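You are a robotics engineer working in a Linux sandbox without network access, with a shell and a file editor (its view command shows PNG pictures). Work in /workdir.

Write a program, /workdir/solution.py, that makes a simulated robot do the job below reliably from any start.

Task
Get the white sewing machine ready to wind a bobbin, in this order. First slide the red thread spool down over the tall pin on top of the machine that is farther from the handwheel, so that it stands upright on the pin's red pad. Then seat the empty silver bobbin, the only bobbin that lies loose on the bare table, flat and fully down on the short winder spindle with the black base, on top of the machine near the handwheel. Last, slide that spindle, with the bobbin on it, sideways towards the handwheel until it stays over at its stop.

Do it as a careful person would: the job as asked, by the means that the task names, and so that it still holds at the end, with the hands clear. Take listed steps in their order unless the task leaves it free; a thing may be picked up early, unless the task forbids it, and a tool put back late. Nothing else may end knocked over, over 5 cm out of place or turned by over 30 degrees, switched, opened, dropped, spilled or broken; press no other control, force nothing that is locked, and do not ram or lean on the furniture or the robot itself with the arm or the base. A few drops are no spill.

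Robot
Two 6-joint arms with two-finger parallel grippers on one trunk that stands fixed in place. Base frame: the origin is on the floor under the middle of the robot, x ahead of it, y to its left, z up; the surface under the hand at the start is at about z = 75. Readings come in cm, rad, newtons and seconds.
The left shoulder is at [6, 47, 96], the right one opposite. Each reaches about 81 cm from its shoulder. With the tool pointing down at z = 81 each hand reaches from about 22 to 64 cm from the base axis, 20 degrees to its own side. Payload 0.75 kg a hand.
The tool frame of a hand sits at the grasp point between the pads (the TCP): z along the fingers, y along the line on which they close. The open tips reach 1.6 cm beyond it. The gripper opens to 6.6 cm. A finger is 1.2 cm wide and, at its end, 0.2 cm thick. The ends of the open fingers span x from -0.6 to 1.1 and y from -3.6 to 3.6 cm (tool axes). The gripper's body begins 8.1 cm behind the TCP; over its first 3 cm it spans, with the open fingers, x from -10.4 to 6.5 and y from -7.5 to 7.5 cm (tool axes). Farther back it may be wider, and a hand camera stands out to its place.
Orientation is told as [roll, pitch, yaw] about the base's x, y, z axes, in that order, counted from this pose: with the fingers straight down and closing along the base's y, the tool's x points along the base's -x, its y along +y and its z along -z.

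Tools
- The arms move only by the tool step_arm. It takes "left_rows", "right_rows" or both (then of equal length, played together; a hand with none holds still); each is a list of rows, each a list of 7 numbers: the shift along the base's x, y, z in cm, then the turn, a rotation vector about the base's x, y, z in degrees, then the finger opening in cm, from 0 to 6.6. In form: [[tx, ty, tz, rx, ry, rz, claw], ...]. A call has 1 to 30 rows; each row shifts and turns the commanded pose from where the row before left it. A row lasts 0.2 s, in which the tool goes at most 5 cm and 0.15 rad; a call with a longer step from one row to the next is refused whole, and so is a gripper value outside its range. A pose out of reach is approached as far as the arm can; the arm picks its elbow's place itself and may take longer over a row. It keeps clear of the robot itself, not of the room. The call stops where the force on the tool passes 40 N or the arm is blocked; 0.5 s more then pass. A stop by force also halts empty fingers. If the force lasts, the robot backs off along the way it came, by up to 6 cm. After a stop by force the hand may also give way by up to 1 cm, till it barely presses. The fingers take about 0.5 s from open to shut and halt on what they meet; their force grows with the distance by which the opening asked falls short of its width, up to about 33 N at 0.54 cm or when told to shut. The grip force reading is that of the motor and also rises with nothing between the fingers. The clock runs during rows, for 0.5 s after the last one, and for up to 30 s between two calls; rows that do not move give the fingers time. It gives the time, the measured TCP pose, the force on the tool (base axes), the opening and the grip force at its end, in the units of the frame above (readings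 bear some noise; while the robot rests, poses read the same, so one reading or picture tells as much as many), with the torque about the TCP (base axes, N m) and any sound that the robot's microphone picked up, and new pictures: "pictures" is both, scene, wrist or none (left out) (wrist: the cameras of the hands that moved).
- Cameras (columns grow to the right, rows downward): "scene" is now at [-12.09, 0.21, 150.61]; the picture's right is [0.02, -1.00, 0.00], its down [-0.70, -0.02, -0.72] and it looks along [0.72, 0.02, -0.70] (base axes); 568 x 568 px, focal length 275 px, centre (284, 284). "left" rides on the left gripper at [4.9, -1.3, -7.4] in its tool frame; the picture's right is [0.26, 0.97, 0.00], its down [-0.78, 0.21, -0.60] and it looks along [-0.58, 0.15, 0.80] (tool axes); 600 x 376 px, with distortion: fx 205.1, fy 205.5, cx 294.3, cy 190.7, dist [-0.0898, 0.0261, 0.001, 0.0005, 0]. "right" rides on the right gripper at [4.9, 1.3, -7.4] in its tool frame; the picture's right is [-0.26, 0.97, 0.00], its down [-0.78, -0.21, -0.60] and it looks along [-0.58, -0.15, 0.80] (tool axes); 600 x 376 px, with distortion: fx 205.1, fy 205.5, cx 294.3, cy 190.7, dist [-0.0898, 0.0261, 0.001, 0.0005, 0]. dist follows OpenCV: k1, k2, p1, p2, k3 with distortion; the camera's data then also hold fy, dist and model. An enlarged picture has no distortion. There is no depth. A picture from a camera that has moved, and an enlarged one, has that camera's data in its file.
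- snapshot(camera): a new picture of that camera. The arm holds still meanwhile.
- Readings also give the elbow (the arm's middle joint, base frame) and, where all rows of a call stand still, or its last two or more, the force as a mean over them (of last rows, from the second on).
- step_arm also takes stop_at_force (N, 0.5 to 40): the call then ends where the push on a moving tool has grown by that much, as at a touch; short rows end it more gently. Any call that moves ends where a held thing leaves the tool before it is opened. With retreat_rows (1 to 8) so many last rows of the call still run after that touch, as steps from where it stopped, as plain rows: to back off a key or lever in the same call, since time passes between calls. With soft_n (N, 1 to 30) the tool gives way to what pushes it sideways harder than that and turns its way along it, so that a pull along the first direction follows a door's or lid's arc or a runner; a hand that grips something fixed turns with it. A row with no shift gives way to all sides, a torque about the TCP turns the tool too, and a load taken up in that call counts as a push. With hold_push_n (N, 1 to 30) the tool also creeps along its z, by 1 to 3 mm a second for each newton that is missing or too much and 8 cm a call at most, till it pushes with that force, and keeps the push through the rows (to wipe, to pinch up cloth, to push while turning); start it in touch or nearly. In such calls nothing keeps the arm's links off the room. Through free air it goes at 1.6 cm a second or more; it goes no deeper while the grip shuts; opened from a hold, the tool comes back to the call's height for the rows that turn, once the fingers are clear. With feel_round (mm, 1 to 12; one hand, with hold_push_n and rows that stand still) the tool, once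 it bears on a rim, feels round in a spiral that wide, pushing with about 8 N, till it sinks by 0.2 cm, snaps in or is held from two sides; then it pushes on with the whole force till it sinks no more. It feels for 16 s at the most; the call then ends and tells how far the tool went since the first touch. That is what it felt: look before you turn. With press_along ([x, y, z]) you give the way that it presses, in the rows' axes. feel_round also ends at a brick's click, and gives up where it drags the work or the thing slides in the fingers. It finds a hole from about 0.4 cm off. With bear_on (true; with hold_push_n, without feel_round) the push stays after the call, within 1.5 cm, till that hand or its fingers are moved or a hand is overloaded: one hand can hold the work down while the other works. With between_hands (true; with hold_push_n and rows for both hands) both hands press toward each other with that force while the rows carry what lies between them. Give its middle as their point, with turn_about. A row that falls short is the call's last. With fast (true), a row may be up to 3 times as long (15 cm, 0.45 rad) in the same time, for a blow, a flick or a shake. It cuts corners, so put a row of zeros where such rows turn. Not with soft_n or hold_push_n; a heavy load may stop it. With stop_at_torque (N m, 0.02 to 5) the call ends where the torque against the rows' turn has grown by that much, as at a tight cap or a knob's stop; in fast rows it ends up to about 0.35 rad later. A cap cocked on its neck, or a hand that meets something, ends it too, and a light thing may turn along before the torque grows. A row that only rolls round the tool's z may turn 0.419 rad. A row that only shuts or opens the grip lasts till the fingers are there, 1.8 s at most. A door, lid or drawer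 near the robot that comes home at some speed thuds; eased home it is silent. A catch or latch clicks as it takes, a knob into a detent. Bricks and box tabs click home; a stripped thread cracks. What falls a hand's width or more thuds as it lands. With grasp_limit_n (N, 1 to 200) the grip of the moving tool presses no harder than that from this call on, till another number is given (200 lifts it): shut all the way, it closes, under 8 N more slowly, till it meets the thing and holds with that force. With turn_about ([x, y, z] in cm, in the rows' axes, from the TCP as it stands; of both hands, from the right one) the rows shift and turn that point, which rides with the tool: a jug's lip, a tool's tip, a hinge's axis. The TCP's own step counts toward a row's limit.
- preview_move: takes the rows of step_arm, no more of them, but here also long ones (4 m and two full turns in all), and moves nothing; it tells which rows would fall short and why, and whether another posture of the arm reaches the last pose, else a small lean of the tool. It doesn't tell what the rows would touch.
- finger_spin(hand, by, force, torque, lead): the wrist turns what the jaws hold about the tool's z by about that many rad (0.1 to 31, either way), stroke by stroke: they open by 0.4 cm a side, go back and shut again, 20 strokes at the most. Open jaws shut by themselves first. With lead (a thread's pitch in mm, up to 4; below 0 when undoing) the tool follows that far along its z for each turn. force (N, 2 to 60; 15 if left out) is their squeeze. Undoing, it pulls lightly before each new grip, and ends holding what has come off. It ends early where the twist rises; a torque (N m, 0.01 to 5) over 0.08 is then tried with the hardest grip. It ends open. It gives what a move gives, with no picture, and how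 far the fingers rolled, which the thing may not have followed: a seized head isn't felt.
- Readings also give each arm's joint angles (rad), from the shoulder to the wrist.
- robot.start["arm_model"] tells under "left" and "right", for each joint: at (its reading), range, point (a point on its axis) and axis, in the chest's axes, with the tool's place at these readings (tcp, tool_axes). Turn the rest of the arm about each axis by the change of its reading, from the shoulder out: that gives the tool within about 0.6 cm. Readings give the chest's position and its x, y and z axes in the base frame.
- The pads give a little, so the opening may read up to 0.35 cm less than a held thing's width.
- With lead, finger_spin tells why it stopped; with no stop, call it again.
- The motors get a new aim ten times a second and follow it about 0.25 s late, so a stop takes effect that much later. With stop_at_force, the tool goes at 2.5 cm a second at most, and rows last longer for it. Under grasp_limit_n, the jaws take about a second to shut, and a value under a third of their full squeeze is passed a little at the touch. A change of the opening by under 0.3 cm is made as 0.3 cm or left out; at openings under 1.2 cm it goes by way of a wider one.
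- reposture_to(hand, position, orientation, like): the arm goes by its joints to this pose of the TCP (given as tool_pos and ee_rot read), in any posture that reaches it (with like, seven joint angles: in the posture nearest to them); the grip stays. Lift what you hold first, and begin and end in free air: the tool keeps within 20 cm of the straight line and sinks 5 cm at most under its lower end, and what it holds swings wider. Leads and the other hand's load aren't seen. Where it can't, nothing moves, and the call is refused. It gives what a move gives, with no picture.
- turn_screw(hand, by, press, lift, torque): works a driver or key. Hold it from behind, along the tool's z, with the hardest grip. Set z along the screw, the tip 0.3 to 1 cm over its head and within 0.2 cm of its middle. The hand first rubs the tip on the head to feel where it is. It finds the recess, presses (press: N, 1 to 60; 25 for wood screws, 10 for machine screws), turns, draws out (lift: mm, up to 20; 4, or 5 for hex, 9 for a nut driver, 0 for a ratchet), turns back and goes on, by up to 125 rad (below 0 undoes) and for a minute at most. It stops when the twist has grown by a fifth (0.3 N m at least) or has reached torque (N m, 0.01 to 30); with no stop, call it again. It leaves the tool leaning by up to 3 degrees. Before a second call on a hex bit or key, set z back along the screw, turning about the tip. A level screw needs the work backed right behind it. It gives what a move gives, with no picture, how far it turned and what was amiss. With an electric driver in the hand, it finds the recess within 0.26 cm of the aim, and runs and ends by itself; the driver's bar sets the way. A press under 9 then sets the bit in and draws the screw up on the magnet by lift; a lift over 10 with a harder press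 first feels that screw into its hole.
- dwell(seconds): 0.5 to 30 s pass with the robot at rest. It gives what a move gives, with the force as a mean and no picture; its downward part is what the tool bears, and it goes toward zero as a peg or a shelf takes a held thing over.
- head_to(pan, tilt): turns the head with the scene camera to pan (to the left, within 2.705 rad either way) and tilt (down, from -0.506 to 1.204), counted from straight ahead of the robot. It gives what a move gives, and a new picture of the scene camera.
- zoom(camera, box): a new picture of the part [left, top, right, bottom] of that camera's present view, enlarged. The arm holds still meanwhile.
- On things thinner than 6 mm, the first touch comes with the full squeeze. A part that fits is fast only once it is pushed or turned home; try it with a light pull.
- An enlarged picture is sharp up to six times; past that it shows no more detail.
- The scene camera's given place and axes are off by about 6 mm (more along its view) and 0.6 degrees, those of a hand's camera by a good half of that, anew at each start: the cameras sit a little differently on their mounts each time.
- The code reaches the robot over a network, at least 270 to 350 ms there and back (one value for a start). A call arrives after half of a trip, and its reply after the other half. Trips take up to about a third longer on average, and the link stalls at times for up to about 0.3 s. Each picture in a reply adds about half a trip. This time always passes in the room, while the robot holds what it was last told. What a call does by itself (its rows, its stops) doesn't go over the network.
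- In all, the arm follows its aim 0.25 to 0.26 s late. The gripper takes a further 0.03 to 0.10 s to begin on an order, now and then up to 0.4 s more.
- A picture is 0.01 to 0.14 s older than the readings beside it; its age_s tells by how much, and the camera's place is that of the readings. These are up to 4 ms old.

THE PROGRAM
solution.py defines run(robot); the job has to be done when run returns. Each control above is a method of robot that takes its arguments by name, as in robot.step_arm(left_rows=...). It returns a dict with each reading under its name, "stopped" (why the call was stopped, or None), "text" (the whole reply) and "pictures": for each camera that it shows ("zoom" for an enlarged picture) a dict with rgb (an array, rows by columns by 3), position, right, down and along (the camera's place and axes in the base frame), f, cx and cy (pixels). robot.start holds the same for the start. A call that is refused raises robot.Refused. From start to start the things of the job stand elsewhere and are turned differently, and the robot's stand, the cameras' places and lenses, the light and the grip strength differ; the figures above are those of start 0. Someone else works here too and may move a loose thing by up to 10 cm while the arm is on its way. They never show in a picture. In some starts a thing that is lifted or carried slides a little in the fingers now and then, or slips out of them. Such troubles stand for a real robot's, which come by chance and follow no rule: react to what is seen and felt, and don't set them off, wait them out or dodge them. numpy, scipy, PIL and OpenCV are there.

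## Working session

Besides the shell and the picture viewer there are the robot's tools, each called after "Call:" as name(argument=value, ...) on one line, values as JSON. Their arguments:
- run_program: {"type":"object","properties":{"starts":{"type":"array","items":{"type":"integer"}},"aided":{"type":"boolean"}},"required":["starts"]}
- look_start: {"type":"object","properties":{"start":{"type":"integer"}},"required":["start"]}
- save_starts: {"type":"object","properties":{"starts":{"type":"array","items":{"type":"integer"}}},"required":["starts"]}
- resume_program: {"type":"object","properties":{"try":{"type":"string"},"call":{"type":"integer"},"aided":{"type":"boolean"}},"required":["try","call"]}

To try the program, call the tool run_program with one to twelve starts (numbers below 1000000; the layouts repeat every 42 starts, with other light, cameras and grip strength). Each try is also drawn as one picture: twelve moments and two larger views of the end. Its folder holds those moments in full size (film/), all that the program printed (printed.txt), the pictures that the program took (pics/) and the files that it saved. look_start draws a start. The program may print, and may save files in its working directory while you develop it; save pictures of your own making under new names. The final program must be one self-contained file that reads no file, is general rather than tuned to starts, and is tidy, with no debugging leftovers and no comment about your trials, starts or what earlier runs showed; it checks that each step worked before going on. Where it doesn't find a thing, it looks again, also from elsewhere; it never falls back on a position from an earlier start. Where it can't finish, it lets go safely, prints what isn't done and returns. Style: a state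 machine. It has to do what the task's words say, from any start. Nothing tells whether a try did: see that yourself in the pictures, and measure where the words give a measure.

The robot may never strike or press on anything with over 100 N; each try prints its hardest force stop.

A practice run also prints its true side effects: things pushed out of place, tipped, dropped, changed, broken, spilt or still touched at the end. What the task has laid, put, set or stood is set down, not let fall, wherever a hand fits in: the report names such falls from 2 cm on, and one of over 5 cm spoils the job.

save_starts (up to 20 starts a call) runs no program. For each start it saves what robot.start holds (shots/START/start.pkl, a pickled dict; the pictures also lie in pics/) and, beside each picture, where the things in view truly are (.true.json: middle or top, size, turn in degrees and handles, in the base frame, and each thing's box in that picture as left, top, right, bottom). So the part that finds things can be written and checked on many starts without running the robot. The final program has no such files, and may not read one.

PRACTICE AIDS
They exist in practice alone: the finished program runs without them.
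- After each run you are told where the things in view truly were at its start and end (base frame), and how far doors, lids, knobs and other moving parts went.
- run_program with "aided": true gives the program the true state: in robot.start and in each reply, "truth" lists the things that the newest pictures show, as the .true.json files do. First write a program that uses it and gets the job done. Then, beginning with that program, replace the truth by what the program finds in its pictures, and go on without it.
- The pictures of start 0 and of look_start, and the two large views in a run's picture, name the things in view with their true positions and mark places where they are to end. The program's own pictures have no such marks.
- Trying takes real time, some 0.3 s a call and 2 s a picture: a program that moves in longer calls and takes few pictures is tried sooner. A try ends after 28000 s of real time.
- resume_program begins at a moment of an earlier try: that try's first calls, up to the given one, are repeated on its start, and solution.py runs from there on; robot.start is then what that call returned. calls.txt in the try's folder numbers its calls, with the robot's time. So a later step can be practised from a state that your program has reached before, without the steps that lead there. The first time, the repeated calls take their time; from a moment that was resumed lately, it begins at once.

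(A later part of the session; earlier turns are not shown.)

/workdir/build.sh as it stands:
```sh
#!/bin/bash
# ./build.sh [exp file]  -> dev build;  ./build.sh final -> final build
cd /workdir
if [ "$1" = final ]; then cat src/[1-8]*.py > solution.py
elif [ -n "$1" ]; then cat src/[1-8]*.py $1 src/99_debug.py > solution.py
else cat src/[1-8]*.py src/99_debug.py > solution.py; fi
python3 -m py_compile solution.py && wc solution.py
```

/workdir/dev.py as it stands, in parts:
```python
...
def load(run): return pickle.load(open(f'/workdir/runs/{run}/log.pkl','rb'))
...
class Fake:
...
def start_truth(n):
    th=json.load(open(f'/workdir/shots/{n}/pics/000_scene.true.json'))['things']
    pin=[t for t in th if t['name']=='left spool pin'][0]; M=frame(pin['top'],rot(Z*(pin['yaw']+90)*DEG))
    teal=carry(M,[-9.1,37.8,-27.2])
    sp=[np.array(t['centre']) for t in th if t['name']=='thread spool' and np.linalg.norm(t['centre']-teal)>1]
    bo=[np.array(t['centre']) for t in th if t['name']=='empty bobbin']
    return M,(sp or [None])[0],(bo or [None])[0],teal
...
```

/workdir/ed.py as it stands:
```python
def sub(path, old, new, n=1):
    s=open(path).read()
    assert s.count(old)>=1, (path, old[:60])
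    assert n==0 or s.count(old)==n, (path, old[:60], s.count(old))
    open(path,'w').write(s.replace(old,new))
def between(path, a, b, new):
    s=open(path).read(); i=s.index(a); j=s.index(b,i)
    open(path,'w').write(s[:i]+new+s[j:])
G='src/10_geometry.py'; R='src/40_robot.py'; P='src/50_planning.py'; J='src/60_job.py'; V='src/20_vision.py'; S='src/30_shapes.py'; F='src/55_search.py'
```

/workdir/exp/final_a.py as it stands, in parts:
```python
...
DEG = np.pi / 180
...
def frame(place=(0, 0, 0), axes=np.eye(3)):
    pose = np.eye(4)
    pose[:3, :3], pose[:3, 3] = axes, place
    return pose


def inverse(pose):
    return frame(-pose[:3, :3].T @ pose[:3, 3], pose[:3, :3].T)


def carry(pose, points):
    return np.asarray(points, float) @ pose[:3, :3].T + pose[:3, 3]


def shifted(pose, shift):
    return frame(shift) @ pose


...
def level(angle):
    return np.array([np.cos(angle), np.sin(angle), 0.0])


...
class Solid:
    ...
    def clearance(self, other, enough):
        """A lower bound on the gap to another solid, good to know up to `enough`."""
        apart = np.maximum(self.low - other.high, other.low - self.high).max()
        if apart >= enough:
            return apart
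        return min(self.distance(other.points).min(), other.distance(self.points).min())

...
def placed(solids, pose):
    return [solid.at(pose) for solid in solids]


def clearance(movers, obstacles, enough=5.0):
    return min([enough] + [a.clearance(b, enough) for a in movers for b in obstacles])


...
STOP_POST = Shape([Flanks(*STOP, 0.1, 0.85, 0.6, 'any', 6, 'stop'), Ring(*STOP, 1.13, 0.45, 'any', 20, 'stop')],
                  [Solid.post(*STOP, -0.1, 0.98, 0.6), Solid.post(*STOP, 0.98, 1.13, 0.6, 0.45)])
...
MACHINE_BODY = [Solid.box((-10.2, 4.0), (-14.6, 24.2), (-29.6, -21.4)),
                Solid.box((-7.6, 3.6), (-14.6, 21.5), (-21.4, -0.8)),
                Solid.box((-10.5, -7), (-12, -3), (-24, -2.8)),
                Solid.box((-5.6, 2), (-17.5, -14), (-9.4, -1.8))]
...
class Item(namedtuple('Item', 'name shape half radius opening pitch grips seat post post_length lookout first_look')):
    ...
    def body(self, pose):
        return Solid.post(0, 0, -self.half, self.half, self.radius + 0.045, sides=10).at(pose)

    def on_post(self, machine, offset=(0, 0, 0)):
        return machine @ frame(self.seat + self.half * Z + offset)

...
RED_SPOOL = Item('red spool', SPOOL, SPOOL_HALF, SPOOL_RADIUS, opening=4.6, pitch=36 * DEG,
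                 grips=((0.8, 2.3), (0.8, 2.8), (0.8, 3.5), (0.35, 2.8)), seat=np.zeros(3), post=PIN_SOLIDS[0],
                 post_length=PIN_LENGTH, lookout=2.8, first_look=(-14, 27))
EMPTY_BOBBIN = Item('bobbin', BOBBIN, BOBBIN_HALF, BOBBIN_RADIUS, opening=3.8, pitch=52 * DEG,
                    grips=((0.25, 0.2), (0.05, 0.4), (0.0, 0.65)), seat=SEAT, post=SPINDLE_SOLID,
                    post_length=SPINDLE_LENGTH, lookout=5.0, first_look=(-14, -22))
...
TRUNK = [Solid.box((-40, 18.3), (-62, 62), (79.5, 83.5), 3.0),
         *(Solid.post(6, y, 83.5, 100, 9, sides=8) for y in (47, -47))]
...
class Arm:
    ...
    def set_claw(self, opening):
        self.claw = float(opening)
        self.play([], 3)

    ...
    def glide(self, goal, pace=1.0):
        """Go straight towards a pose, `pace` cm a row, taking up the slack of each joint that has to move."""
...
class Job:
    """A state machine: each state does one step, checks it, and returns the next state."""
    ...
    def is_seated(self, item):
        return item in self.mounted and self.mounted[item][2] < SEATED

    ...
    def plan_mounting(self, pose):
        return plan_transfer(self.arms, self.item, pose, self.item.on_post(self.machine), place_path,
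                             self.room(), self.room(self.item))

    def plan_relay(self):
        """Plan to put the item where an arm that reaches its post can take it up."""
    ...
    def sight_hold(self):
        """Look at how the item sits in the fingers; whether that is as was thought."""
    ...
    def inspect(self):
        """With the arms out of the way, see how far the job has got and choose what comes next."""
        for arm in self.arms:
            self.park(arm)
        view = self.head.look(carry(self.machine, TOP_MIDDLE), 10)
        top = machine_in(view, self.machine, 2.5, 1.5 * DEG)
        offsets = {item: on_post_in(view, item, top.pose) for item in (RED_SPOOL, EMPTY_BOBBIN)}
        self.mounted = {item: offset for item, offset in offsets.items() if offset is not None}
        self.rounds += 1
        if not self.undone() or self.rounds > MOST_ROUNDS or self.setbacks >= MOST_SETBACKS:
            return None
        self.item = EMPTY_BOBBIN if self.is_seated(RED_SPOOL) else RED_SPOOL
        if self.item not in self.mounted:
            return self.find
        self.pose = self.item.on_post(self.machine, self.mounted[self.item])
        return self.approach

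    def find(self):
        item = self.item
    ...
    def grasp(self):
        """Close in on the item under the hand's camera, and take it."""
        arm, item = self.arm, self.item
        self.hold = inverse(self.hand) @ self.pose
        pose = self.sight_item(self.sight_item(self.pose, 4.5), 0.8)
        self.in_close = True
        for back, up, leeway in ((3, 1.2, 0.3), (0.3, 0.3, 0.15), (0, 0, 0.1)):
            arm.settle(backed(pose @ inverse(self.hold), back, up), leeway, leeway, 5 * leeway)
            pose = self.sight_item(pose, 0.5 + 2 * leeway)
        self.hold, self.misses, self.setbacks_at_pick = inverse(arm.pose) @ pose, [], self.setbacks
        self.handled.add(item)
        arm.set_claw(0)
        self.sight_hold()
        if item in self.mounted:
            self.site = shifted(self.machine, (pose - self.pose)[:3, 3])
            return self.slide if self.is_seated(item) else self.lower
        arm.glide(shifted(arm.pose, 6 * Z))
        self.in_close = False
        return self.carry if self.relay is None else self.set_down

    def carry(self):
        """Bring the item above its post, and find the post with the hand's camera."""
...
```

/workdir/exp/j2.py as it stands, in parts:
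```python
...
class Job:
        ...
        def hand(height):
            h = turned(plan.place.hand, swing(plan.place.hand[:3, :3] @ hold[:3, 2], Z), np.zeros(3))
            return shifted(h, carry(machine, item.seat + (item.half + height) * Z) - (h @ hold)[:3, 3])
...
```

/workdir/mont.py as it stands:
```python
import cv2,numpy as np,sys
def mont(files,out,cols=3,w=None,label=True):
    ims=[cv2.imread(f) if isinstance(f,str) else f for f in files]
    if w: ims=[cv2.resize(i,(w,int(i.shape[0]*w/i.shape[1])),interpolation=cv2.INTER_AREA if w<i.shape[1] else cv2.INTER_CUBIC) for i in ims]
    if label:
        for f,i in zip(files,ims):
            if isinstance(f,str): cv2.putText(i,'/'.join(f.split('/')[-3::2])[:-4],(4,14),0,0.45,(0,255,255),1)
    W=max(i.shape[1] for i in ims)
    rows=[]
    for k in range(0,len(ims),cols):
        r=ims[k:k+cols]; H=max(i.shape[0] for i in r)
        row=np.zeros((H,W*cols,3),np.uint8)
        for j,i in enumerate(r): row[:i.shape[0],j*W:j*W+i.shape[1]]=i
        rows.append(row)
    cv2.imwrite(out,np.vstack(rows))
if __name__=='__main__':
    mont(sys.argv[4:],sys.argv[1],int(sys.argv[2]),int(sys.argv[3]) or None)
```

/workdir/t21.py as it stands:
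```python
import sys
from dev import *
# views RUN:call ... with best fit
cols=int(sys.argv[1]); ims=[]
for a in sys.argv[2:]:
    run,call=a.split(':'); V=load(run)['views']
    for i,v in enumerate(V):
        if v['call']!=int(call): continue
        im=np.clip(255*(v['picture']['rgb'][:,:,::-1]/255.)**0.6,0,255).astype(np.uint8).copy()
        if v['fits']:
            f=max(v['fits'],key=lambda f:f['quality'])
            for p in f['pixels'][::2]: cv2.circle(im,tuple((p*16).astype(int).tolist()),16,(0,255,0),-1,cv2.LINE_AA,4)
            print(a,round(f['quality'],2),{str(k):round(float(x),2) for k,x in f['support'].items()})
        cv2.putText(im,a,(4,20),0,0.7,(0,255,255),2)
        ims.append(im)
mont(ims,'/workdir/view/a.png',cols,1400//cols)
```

```bash
cd /workdir && python3 - <<'E'
from ed import *
sub(J,'''        self.pose = self.item.on_post(self.machine, self.mounted[self.item])
        return self.approach
''','''        self.pose = self.item.on_post(self.machine, self.mounted[self.item])
        self.neighbours = placed(STOP_POST.solids, self.machine)
        return self.approach
''')
sub(J,'''        arm.set_claw(0)
        self.sight_hold()
        if item in self.mounted:
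            self.site = shifted(self.machine, (pose - self.pose)[:3, 3])
            return self.slide if self.is_seated(item) else self.lower
        arm.glide(''','''        arm.set_claw(0)
        if item in self.mounted:
            with contextlib.suppress(Unclear):
                self.sight_hold()
            self.site = shifted(self.machine, (pose - self.pose)[:3, 3])
            return self.slide if self.is_seated(item) else self.lower
        self.sight_hold()
        arm.glide(''')
E
cat > t27.py <<'E'
from dev import *
import time
from multiprocessing import Pool
def one(k):
    rng=np.random.default_rng(k); n=k%42
    st=pickle.load(open(f'shots/{n}/start.pkl','rb')); job=Job(Fake(st))
    M,sp,bo,teal=start_truth(n); job.machine=M; job.neighbours=[RED_SPOOL.body(frame(teal))]
    item=job.item=(RED_SPOOL,EMPTY_BOBBIN)[(k//42)%2]; p0=(sp,bo)[(k//42)%2]
    if item is EMPTY_BOBBIN: job.mounted[RED_SPOOL]=np.zeros(3)
    while True:
        p=p0+rng.uniform(4,10)*level(rng.uniform(0,7)); pose=frame([*p[:2],75+item.half]); m=carry(inverse(M),p)
        if m[0]>-28 and clearance([item.body(pose)],placed(MACHINE_BODY[:1],M)+job.neighbours+TRUNK)>0.5: break
    job.bare_spots=lambda:carry(M,[[-18,0,-29.6],[-21,-10,-29.6],[-21,10,-29.6]])
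    job.pose=pose; job.relay=None; t=time.time()
    P=job.plan_mounting(job.pose) or job.plan_relay()
    return (k,n,item.name,p[:2].round(1),m[:2].round(1),None if P is None else round(P.cost,1),job.relay is not None,None if P is None else (round(np.arcsin(-P.pick.hand[2,2])/DEG),round(P.pick.cost,1)))
with Pool(2) as p: R=p.map(one,range(int(sys.argv[1])),1)
pickle.dump(R,open('view/mc.pkl','wb'))
print(len(R),'none',sum(r[5] is None for r in R),'relay',sum(r[6] for r in R))
for r in R:
    if r[5] is None or r[7][1]>2.2: print(*r)
E
time python3 t27.py 336
```

```text
336 none 3 relay 4
19 19 red spool [43.  38.6] [-7.1 35.4] 2.9 False (36, np.float64(2.8))
28 28 red spool [ 66.4 -14. ] [-8.2 28.8] None False None
33 33 red spool [24.5 14.1] [-20.6  15.9] 4.9 False (41, np.float64(2.9))
34 34 red spool [28.8 12.5] [-16.3  14.3] 4.5 False (41, np.float64(2.5))
42 0 bobbin [ 18.6 -23.1] [-26.5 -21.3] None False None
94 10 red spool [27.4 16.3] [-17.7  18.1] 5.9 False (46, np.float64(3.4))
101 17 red spool [21.9 13.5] [-23.2  15.3] 6.7 False (46, np.float64(2.7))
112 28 red spool [ 66.  -12.1] [-9.8 29.9] None False None
119 35 red spool [37.  17.4] [-13.1  24.2] 3.0 False (24, np.float64(2.5))
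177 9 red spool [48.1 41.3] [-7.  33.1] 2.6 False (36, np.float64(2.4))
190 22 red spool [36.6 31.9] [-8.5 33.7] 2.7 False (36, np.float64(2.5))
201 33 red spool [20.9 13.4] [-24.2  15.2] 4.8 False (32, np.float64(3.5))
238 28 bobbin [ 21.7 -48.9] [-15.1 -27.4] 5.3 False (60, np.float64(4.2))
322 28 bobbin [ 21.2 -41.8] [-20.5 -22.8] 7.1 False (90, np.float64(3.0))
real	2m54.883s
user	5m45.262s
sys	0m0.467s
```

```bash
cd /workdir && cat runs/031_start17/printed.txt | cut -c1-150 | head -60; echo; cat runs/031_start37/printed.txt | cut -c1-200; echo; cat runs/028_start114/printed.txt | cut -c1-250
```

```text
   ! 28 step_arm {'heard': 'thud'}
   dropped red spool 2 [ 41.   5. 116.]
carry: dropped
   dropped bobbin 0 [ 32. -26.  82.]
carry: dropped
grasp: the bobbin isn't where it was
approach: the bobbin is out of reach
approach: the bobbin is out of reach
approach: the bobbin is out of reach
approach: the bobbin is out of reach
approach: the bobbin is out of reach
grasp: the bobbin isn't where it was
approach: the bobbin is out of reach
find: the bobbin is nowhere to be seen
grasp: the bobbin isn't where it was
grasp: the bobbin isn't where it was
approach: the bobbin is out of reach
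approach: the bobbin is out of reach
approach: the bobbin is out of reach
approach: the bobbin is out of reach
approach: the bobbin is out of reach
approach: the bobbin is out of reach
approach: the bobbin is out of reach
find: the bobbin is nowhere to be seen
grasp: the bobbin isn't where it was
approach: the bobbin is out of reach
Not done: the bobbin on the winder; the winder over at its stop
d284 reco323 insp323 find325 appr342 gras343 reco344 insp344 find346 appr354 gras355 reco356 insp356 find359 appr389 reco390 insp390 find392 appr401 r

   ! 28 step_arm {'heard': 'thud'}
   dropped red spool 1 [30. 21. 95.]
carry: dropped
   ! 139 step_arm {'heard': 'thud'}
   dropped bobbin 2 [ 48. -17. 113.]
carry: dropped
grasp: the right arm was held up: stopped in row 4 (right hand): the force on the tool passed its limit at 40 N (the readings are from after the stop); the commanded pose is now the measured one
grasp: the right arm was held up: stopped in row 3 (right hand): the force on the tool passed its limit at 40 N (the readings are from after the stop); the commanded pose is now the measured one
grasp: the right arm was held up: stopped in row 1 (right hand): the force on the tool passed its limit at 40 N (the readings are from after the stop); the commanded pose is now the measured one
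   ! 281 step_arm {'heard': 'click'}
The machine is ready to wind a bobbin.
surv0 insp5 find6 appr10 gras12 carr25 reco29 insp30 find33 appr35 gras36 carr49 thre53 lowe93 rele105 insp109 find112 appr116 gras117 carr135 reco140 insp141 find143 appr145 gras147 reco164 rele164 i

   ! 79 step_arm {'heard': 'thud'}
carry: the right arm was held up: stopped in row 17 (right hand): the held thing left the tool; the commanded pose is now the measured one
   ! 162 step_arm {'heard': 'click'}
The machine is ready to wind a bobbin.
surv0 insp6 find7 appr9 gras10 carr23 thre28 lowe43 rele51 insp55 find57 appr59 gras60 carr77 reco79 insp79 find81 appr83 gras84 carr99 thre103 lowe132 rele137 insp141 appr143 gras144 slid158 rele162 insp166
```

View /workdir/runs/031_start17/film.png

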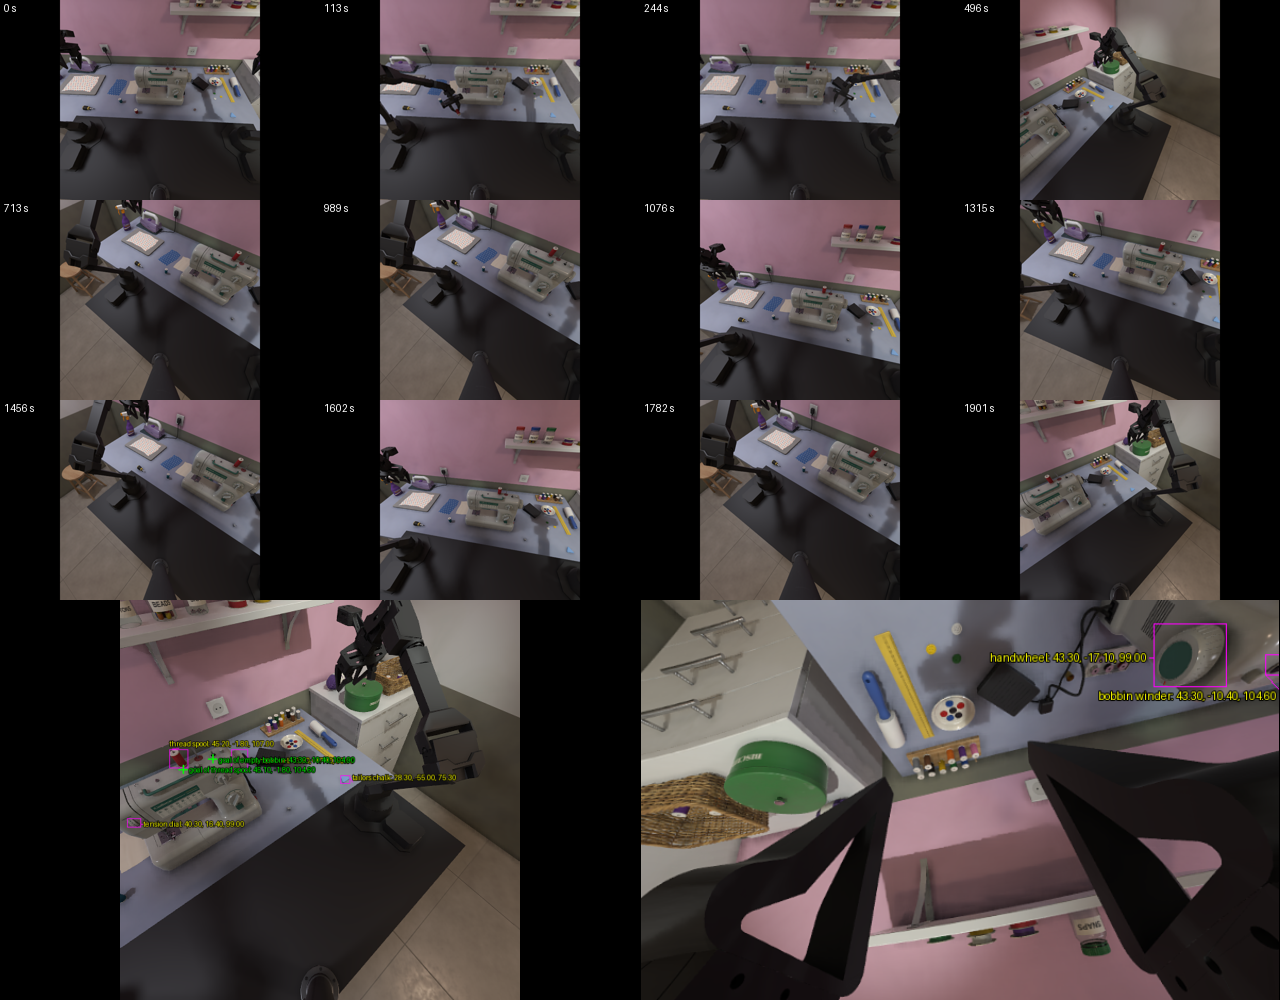

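```bash
cd /workdir && cat > t28.py <<'E'
from dev import *
L=load(sys.argv[1]); last={}
for k,(name,kw,rep) in enumerate(L['log']):
    for t in rep.get('truth') or []:
        if t['name'] in sys.argv[2:] :
            key=(t['name'],tuple(np.round(t['centre'])))
            if key not in last: last[key]=1; print(k,t['name'],t['centre'],t.get('tilt'))
print(' '.join(f'{e[2][:4]}{e[0]}' for e in L['events']))
E
python3 t28.py 031_start17 'empty bobbin'; python3 t28.py 031_start37 'empty bobbin'
```

```text
0 empty bobbin [31.5, -25.9, 75.6] 0
111 empty bobbin [31.8, -25.8, 81.5] 0
113 empty bobbin [30.3, -25.3, 76.0] 90
surv0 insp5 find6 appr10 gras11 carr24 reco29 insp30 find32 appr34 gras35 carr49 thre53 lowe72 rele84 insp88 find91 appr95 gras96 carr112 reco115 insp116 find118 appr137 gras138 reco139 insp139 find141 appr165 reco166 insp166 find168 appr177 reco178 insp178 find179 appr205 reco206 insp206 find207 appr227 reco228 insp228 find229 appr238 reco239 insp239 find241 appr267 gras269 reco270 insp270 find273 appr282 reco283 insp283 find284 reco323 insp323 find325 appr342 gras343 reco344 insp344 find346 appr354 gras355 reco356 insp356 find359 appr389 reco390 insp390 find392 appr401 reco402 insp402 find403 appr429 reco430 insp430 find431 appr451 reco452 insp452 find453 appr462 reco463 insp463 find465 appr491 reco492 insp492 find493 appr502 reco503 insp503 find504 reco543 insp543 find545 appr549 gras550 reco551 insp551 find554 appr578 reco579 insp579
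0 empty bobbin [35.4, -27.3, 75.6] 0
132 empty bobbin [35.5, -27.2, 75.6] 0
134 empty bobbin [35.4, -27.2, 81.4] 0
136 empty bobbin [47.9, -17.0, 111.5] 2
138 empty bobbin [39.2, -12.1, 76.1] 87
219 empty bobbin [38.8, -11.7, 78.6] 90
221 empty bobbin [40.6, -18.1, 115.6] 161
222 empty bobbin [49.1, -19.0, 112.4] 179
225 empty bobbin [48.6, -16.3, 109.8] 180
227 empty bobbin [48.3, -15.5, 108.2] 175
231 empty bobbin [48.1, -15.4, 107.2] 175
247 empty bobbin [48.3, -15.4, 106.5] 174
276 empty bobbin [48.4, -15.5, 105.6] 180
surv0 insp5 find6 appr10 gras12 carr25 reco29 insp30 find33 appr35 gras36 carr49 thre53 lowe93 rele105 insp109 find112 appr116 gras117 carr135 reco140 insp141 find143 appr145 gras147 reco164 rele164 insp166 find169 appr171 gras173 reco189 rele189 insp191 find194 appr196 gras198 reco218 carr220 thre225 lowe248 rele254 insp258 appr260 gras261 slid274 rele281 insp285
```

```bash
cd /workdir && cat > t29.py <<'E'
from dev import *
out=[]
for r in sorted(glob.glob('runs/02[7-9]_*')+glob.glob('runs/03*_*')+glob.glob('runs/04*_*')):
    try: L=pickle.load(open(r+'/log.pkl','rb'))
    except Exception: continue
    ev=L['events']; s=''
    for k,(name,kw,rep) in enumerate(L['log']):
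        if 'click' in str(rep.get('heard','')):
            e=[e for e in ev if e[0]<=k][-1]
            side='left' if 'left_rows' in kw else 'right'
            f=[np.array(L['log'][j][2].get(side+'_mean force',L['log'][j][2].get(side+'_force'))) for j in range(e[0],k+1) if L['log'][j][0]=='step_arm']
            s+=f' {e[2]}:{k-e[0]+1}'
    nsl=[b[0]-a[0] for a,b in zip(ev,ev[1:]) if a[2]=='slide']
    out.append(f'{r[5:8]}_{r[14:]}{s} {nsl}')
print(' | '.join(out))
E
python3 t29.py
```

```text
027_15 slide:7 [7] | 027_16 slide:7 [7] | 027_21 slide:4 [4] | 027_24 slide:5 [5] | 027_26 slide:7 [7] | 027_28 slide:5 [5] | 027_36 slide:5 [5] | 027_39 slide:6 [6] | 027_4 slide:6 [6] | 027_8 slide:4 [4] | 028_100 slide:4 [4] | 028_101 slide:5 [5] | 028_102 slide:7 [7] | 028_103 slide:6 [6] | 028_104 slide:4 [4] | 028_105 slide:4 [4] | 028_106 slide:6 [6] | 028_107 slide:6 [6] | 028_108 slide:4 [4] | 028_109 slide:6 [6] | 028_111 slide:5 [5] | 028_114 slide:4 [4] | 029_0 slide:7 [7] | 029_1 [] | 029_10 slide:7 [7] | 029_11 slide:6 [6] | 029_12 slide:5 [5] | 029_13 slide:4 [4] | 029_2 slide:5 slide:5 [5, 5] | 029_3 slide:6 [6] | 029_5 slide:6 [6] | 029_6 slide:4 [4] | 029_7 slide:4 [4] | 029_9 slide:7 [7] | 030_1 slide:4 [5] | 030_13 slide:3 [4] | 030_14 slide:4 [4] | 030_19 slide:8 [8] | 030_2 slide:4 [4] | 030_29 slide:5 [5] | 030_3 slide:5 [5] | 030_31 release:2 slide:4 [5] | 030_32 slide:6 [6] | 030_33 slide:6 [6] | 030_34 slide:7 [7] | 030_35 slide:4 [5] | 031_17 [] | 031_18 slide:4 [5] | 031_37 slide:7 [7] | 031_38 slide:5 [5] | 031_40 [] | 031_41 slide:7 [7]
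```

```bash
cd /workdir && cat runs/030_start31/printed.txt | cut -c1-400; cat t13.py | head -30; python3 t13.py 030_start31 | tail -32
```

```text
   ! 117 step_arm {'heard': 'click'}
   ! 143 step_arm {'heard': 'click'}
The machine is ready to wind a bobbin.
surv0 insp5 find6 appr8 gras10 carr22 thre27 lowe42 rele52 insp56 find58 appr60 gras62 carr78 thre83 lowe110 rele115 insp119 appr121 gras122 slid139 rele144 insp148
import pickle,sys,numpy as np
np.set_printoptions(precision=2,suppress=True,linewidth=200)
o=pickle.load(open(f'runs/{sys.argv[1]}/log.pkl','rb'))['feet']
a,b=(int(sys.argv[2]),int(sys.argv[3])) if len(sys.argv)>2 else (0,1e9)
f=lambda v,p:' '.join(f'{x:{p}}' for x in v)
h=None
for c,st,it,ft,tilt,lag,F,sl,hold in o:
    if a<=c<=b: print(c,st[:3],it[:3],f(ft,'5.2f'),'|',f(tilt,'4.1f'),'| lag',f(lag,'4.1f'),'| F',f(F,'3.0f'),'| sl',f(sl,'3.0f'),'|',0 if h is None else np.degrees(np.arccos(min(1,abs(hold[:3,2]@h[:3,2])))).round(1))
    h=hold
33 thr red  0.01 -0.19  1.39 | -0.9 -5.8 | lag -0.1  0.0 -0.2 | F  -3   0   3 | sl  -1  15   4 | 0.1
35 thr red  0.05 -0.21  0.93 | -0.6 -6.2 | lag  0.1 -0.1 -0.4 | F   6  -1   7 | sl  -0   8   7 | 0.6
37 thr red  0.01 -0.18  0.27 | -0.2 -6.3 | lag  0.2 -0.1 -0.8 | F   8  -2   7 | sl  -1   2   7 | 0.1
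39 thr red -0.04 -0.20  0.01 | -0.7 -5.8 | lag  0.2 -0.2 -1.0 | F   9  -3   7 | sl  -2  -0   7 | 0.9
41 thr red -0.03 -0.20 -0.15 | -1.2 -5.6 | lag  0.2 -0.2 -0.9 | F   9  -3   7 | sl  -2  -0   7 | 0.5
43 low red -0.04 -0.17 -0.17 | -1.5 -5.7 | lag  0.2 -0.1 -0.8 | F   3  -0   3 | sl   1   0   3 | 0.3
45 low red -0.06 -0.04 -1.61 |  1.1  0.0 | lag -0.1 -0.1 -0.2 | F  -2  -1   4 | sl  -2  13   4 | 0.2
46 low red  0.11 -0.07 -2.60 |  0.4  0.2 | lag  0.5 -0.3 -2.0 | F  19  -4   6 | sl  -1 -20   7 | 0.0
47 low red  0.02  0.04 -3.39 | -0.2  0.0 | lag  0.5 -0.1 -1.9 | F  21  -4   6 | sl   0 -22   7 | 0.0
48 low red  0.05  0.06 -3.94 | -0.5  0.1 | lag  0.3 -0.1 -0.6 | F  14  -3   7 | sl  -0  -6   9 | 0.0
49 low red -0.00 -0.02 -4.92 | -0.2  0.0 | lag  0.0  0.1  0.4 | F   8  -0   7 | sl   3   4   8 | 0.0
50 low red  0.05 -0.01 -5.25 | -0.1  0.1 | lag -0.2 -0.1  1.2 | F  -5  -0   9 | sl  -3  32   9 | 0.0
51 low red  0.07 -0.01 -5.26 | -0.2 -0.0 | lag -0.1  0.1  1.6 | F   3  -1  18 | sl  -0  41  19 | 0.0
52 low red  0.09 -0.01 -5.26 | -0.4  0.0 | lag -0.0 -0.0  1.9 | F   3  -2  16 | sl  -2  36  17 | 0.0
83 thr bob -4.35  0.50  4.04 |  2.8  0.7 | lag -0.0  0.3 -0.8 | F -21  11 -10 | sl  -2  14  -7 | 3.4
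85 thr bob -0.98  0.01  2.21 |  0.4  0.0 | lag -0.2 -0.0 -0.8 | F -24  11  -8 | sl   1  17  -5 | 0.1
87 thr bob  0.09 -0.09  1.56 | -0.6 -5.9 | lag -0.0  0.2 -0.8 | F -26  15 -10 | sl  -4  15  -7 | 0.1
89 thr bob  0.12 -0.08  1.57 | -0.7 -6.0 | lag  0.1  0.2 -0.7 | F  -1   1   3 | sl  -2  13   4 | 0.0
91 thr bob -0.05 -0.17  1.03 |  0.4 -6.1 | lag  0.2  0.1 -1.0 | F  -5   3  -1 | sl  -2   6  -0 | 0.2
93 thr bob -0.04 -0.19  0.95 |  0.4 -6.1 | lag  0.2  0.0 -0.8 | F  10  -5   7 | sl  -0   7   6 | 0.1
95 thr bob -0.02 -0.22  0.82 |  0.4 -5.9 | lag  0.2 -0.1 -0.7 | F  10  -6   8 | sl   1   8   7 | 0.0
97 thr bob  0.01 -0.33 -0.03 |  0.7 -5.9 | lag  0.3 -0.2 -1.4 | F  14  -7   8 | sl   1   2   7 | 0.1
99 thr bob -0.02 -0.31 -0.01 |  0.6 -5.9 | lag  0.3 -0.2 -1.2 | F  17  -9   9 | sl   2  -0   7 | 0.0
101 thr bob  0.02 -0.31 -0.03 |  0.5 -6.1 | lag  0.3 -0.2 -1.0 | F  24 -13  13 | sl   4   2  11 | 0.1
103 thr bob  0.02 -0.30 -0.02 |  0.4 -6.1 | lag  0.3 -0.3 -0.9 | F  25 -14  13 | sl   4   0  11 | 0.0
105 thr bob -0.03 -0.29 -0.01 |  0.3 -6.0 | lag  0.3 -0.4 -0.9 | F  25 -15  13 | sl   5  -2  11 | 0.1
107 thr bob -0.09 -0.26 -0.00 |  0.5 -6.0 | lag  0.2 -0.5 -0.8 | F   0  -1  -0 | sl   2  -2  -0 | 0.0
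109 thr bob -0.01  0.01 -0.20 |  0.8 -6.0 | lag  0.2 -0.3 -0.9 | F  13  -8   6 | sl   3  -3   5 | 0.1
111 low bob -0.02  0.00 -0.37 |  0.9 -6.1 | lag  0.2 -0.2 -0.9 | F   4  -2   2 | sl  -0  -0   2 | 0.1
113 low bob  0.01  0.01 -1.39 |  0.7 -0.3 | lag  0.4 -0.4 -2.4 | F  16  -9   2 | sl   3 -19   2 | 0.1
114 low bob -0.03 -0.01 -1.41 | -0.2  0.4 | lag  0.4 -0.5 -2.0 | F  28 -14   8 | sl   3 -19   8 | 0.0
115 low bob -0.08 -0.08 -1.43 | -1.2 -0.0 | lag  0.2 -0.2  0.1 | F  27 -13  15 | sl   2   5  16 | 0.0
```

```bash
cd /workdir && python3 - <<'E'
from dev import *
L=load('030_start31')
for k in range(112,121):
    name,kw,rep=L['log'][k]
    side='left' if 'left_rows' in kw else 'right'
    print(k,name,rep.get('heard'),rep.get(side+'_tool_pos'),rep.get(side+'_finger_gap'),rep.get(side+'_mean force'),[ (t['name'],t.get('centre') or t.get('top')) for t in rep.get('truth') or [] if t['name'] in('empty bobbin','winder bobbin seat')])
E
python3 t21.py 3 030_start31:113 030_start31:120 030_start31:124
```

```text
112 zoom None None None None [('empty bobbin', [48.3, 4.6, 105.5]), ('winder bobbin seat', [48.3, 4.6, 104.9])]
113 step_arm None [48.32, 3.76, 107.22] 1.87 [23.2, 20.8, 8.02] [('empty bobbin', [48.3, 4.6, 105.5]), ('winder bobbin seat', [48.3, 4.6, 104.9])]
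114 step_arm None [48.36, 3.65, 107.19] 1.87 [22.02, 19.98, 14.67] [('empty bobbin', [48.3, 4.6, 105.5]), ('winder bobbin seat', [48.3, 4.6, 104.9])]
115 step_arm None [48.34, 3.45, 107.2] 1.87 [-14.82, -13.14, -7.31] [('empty bobbin', [48.3, 4.3, 105.5]), ('winder bobbin seat', [48.3, 4.3, 104.9])]
116 step_arm click [48.33, 3.53, 107.24] 2.95 [-5.43, -5.66, -1.01] [('empty bobbin', [48.3, 4.6, 105.5]), ('winder bobbin seat', [48.3, 4.6, 104.9])]
117 step_arm None [47.54, 1.67, 109.42] 2.95 [19.46, 19.06, 3.96] [('empty bobbin', [48.3, 4.6, 105.5]), ('winder bobbin seat', [48.3, 4.6, 104.9])]
118 step_arm None [46.84, -0.52, 114.18] 2.95 [-0.81, 0.2, -9.85] [('empty bobbin', [48.3, 4.6, 105.5]), ('winder bobbin seat', [48.3, 4.6, 104.9])]
119 step_arm None [28.2, -51.13, 119.97] 2.95 [8.71, -1.13, 10.63] [('empty bobbin', [48.3, 4.6, 105.5]), ('winder bobbin seat', [48.3, 4.6, 104.9])]
120 zoom None None None None [('empty bobbin', [48.3, 4.6, 105.5]), ('winder bobbin seat', [48.3, 4.6, 104.9])]
030_start31:113 0.8 {'pin': 0.98, 'pad': 0.98, 'stop': 0.84, 'point': 0.54}
030_start31:124 0.83 {'hole': 0.65, 'rim': 0.88, 'face': 0.87, 'hub': 0.77}
```

View /workdir/view/a.png

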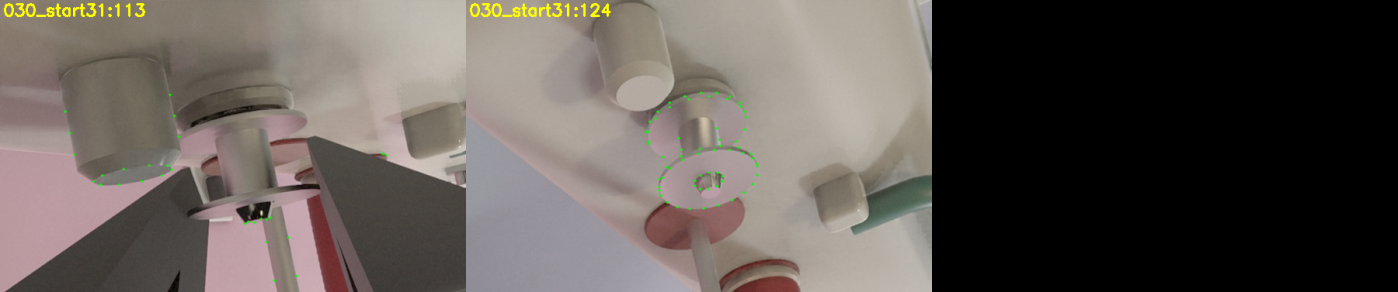

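```bash
cd /workdir && ./build.sh && python3 -c "print([252+n for n in (7,16,21,24,28,39,31,25,36,29,30,0)])"
```

```text
 1581  9572 77541 solution.py
[259, 268, 273, 276, 280, 291, 283, 277, 288, 281, 282, 252]
```

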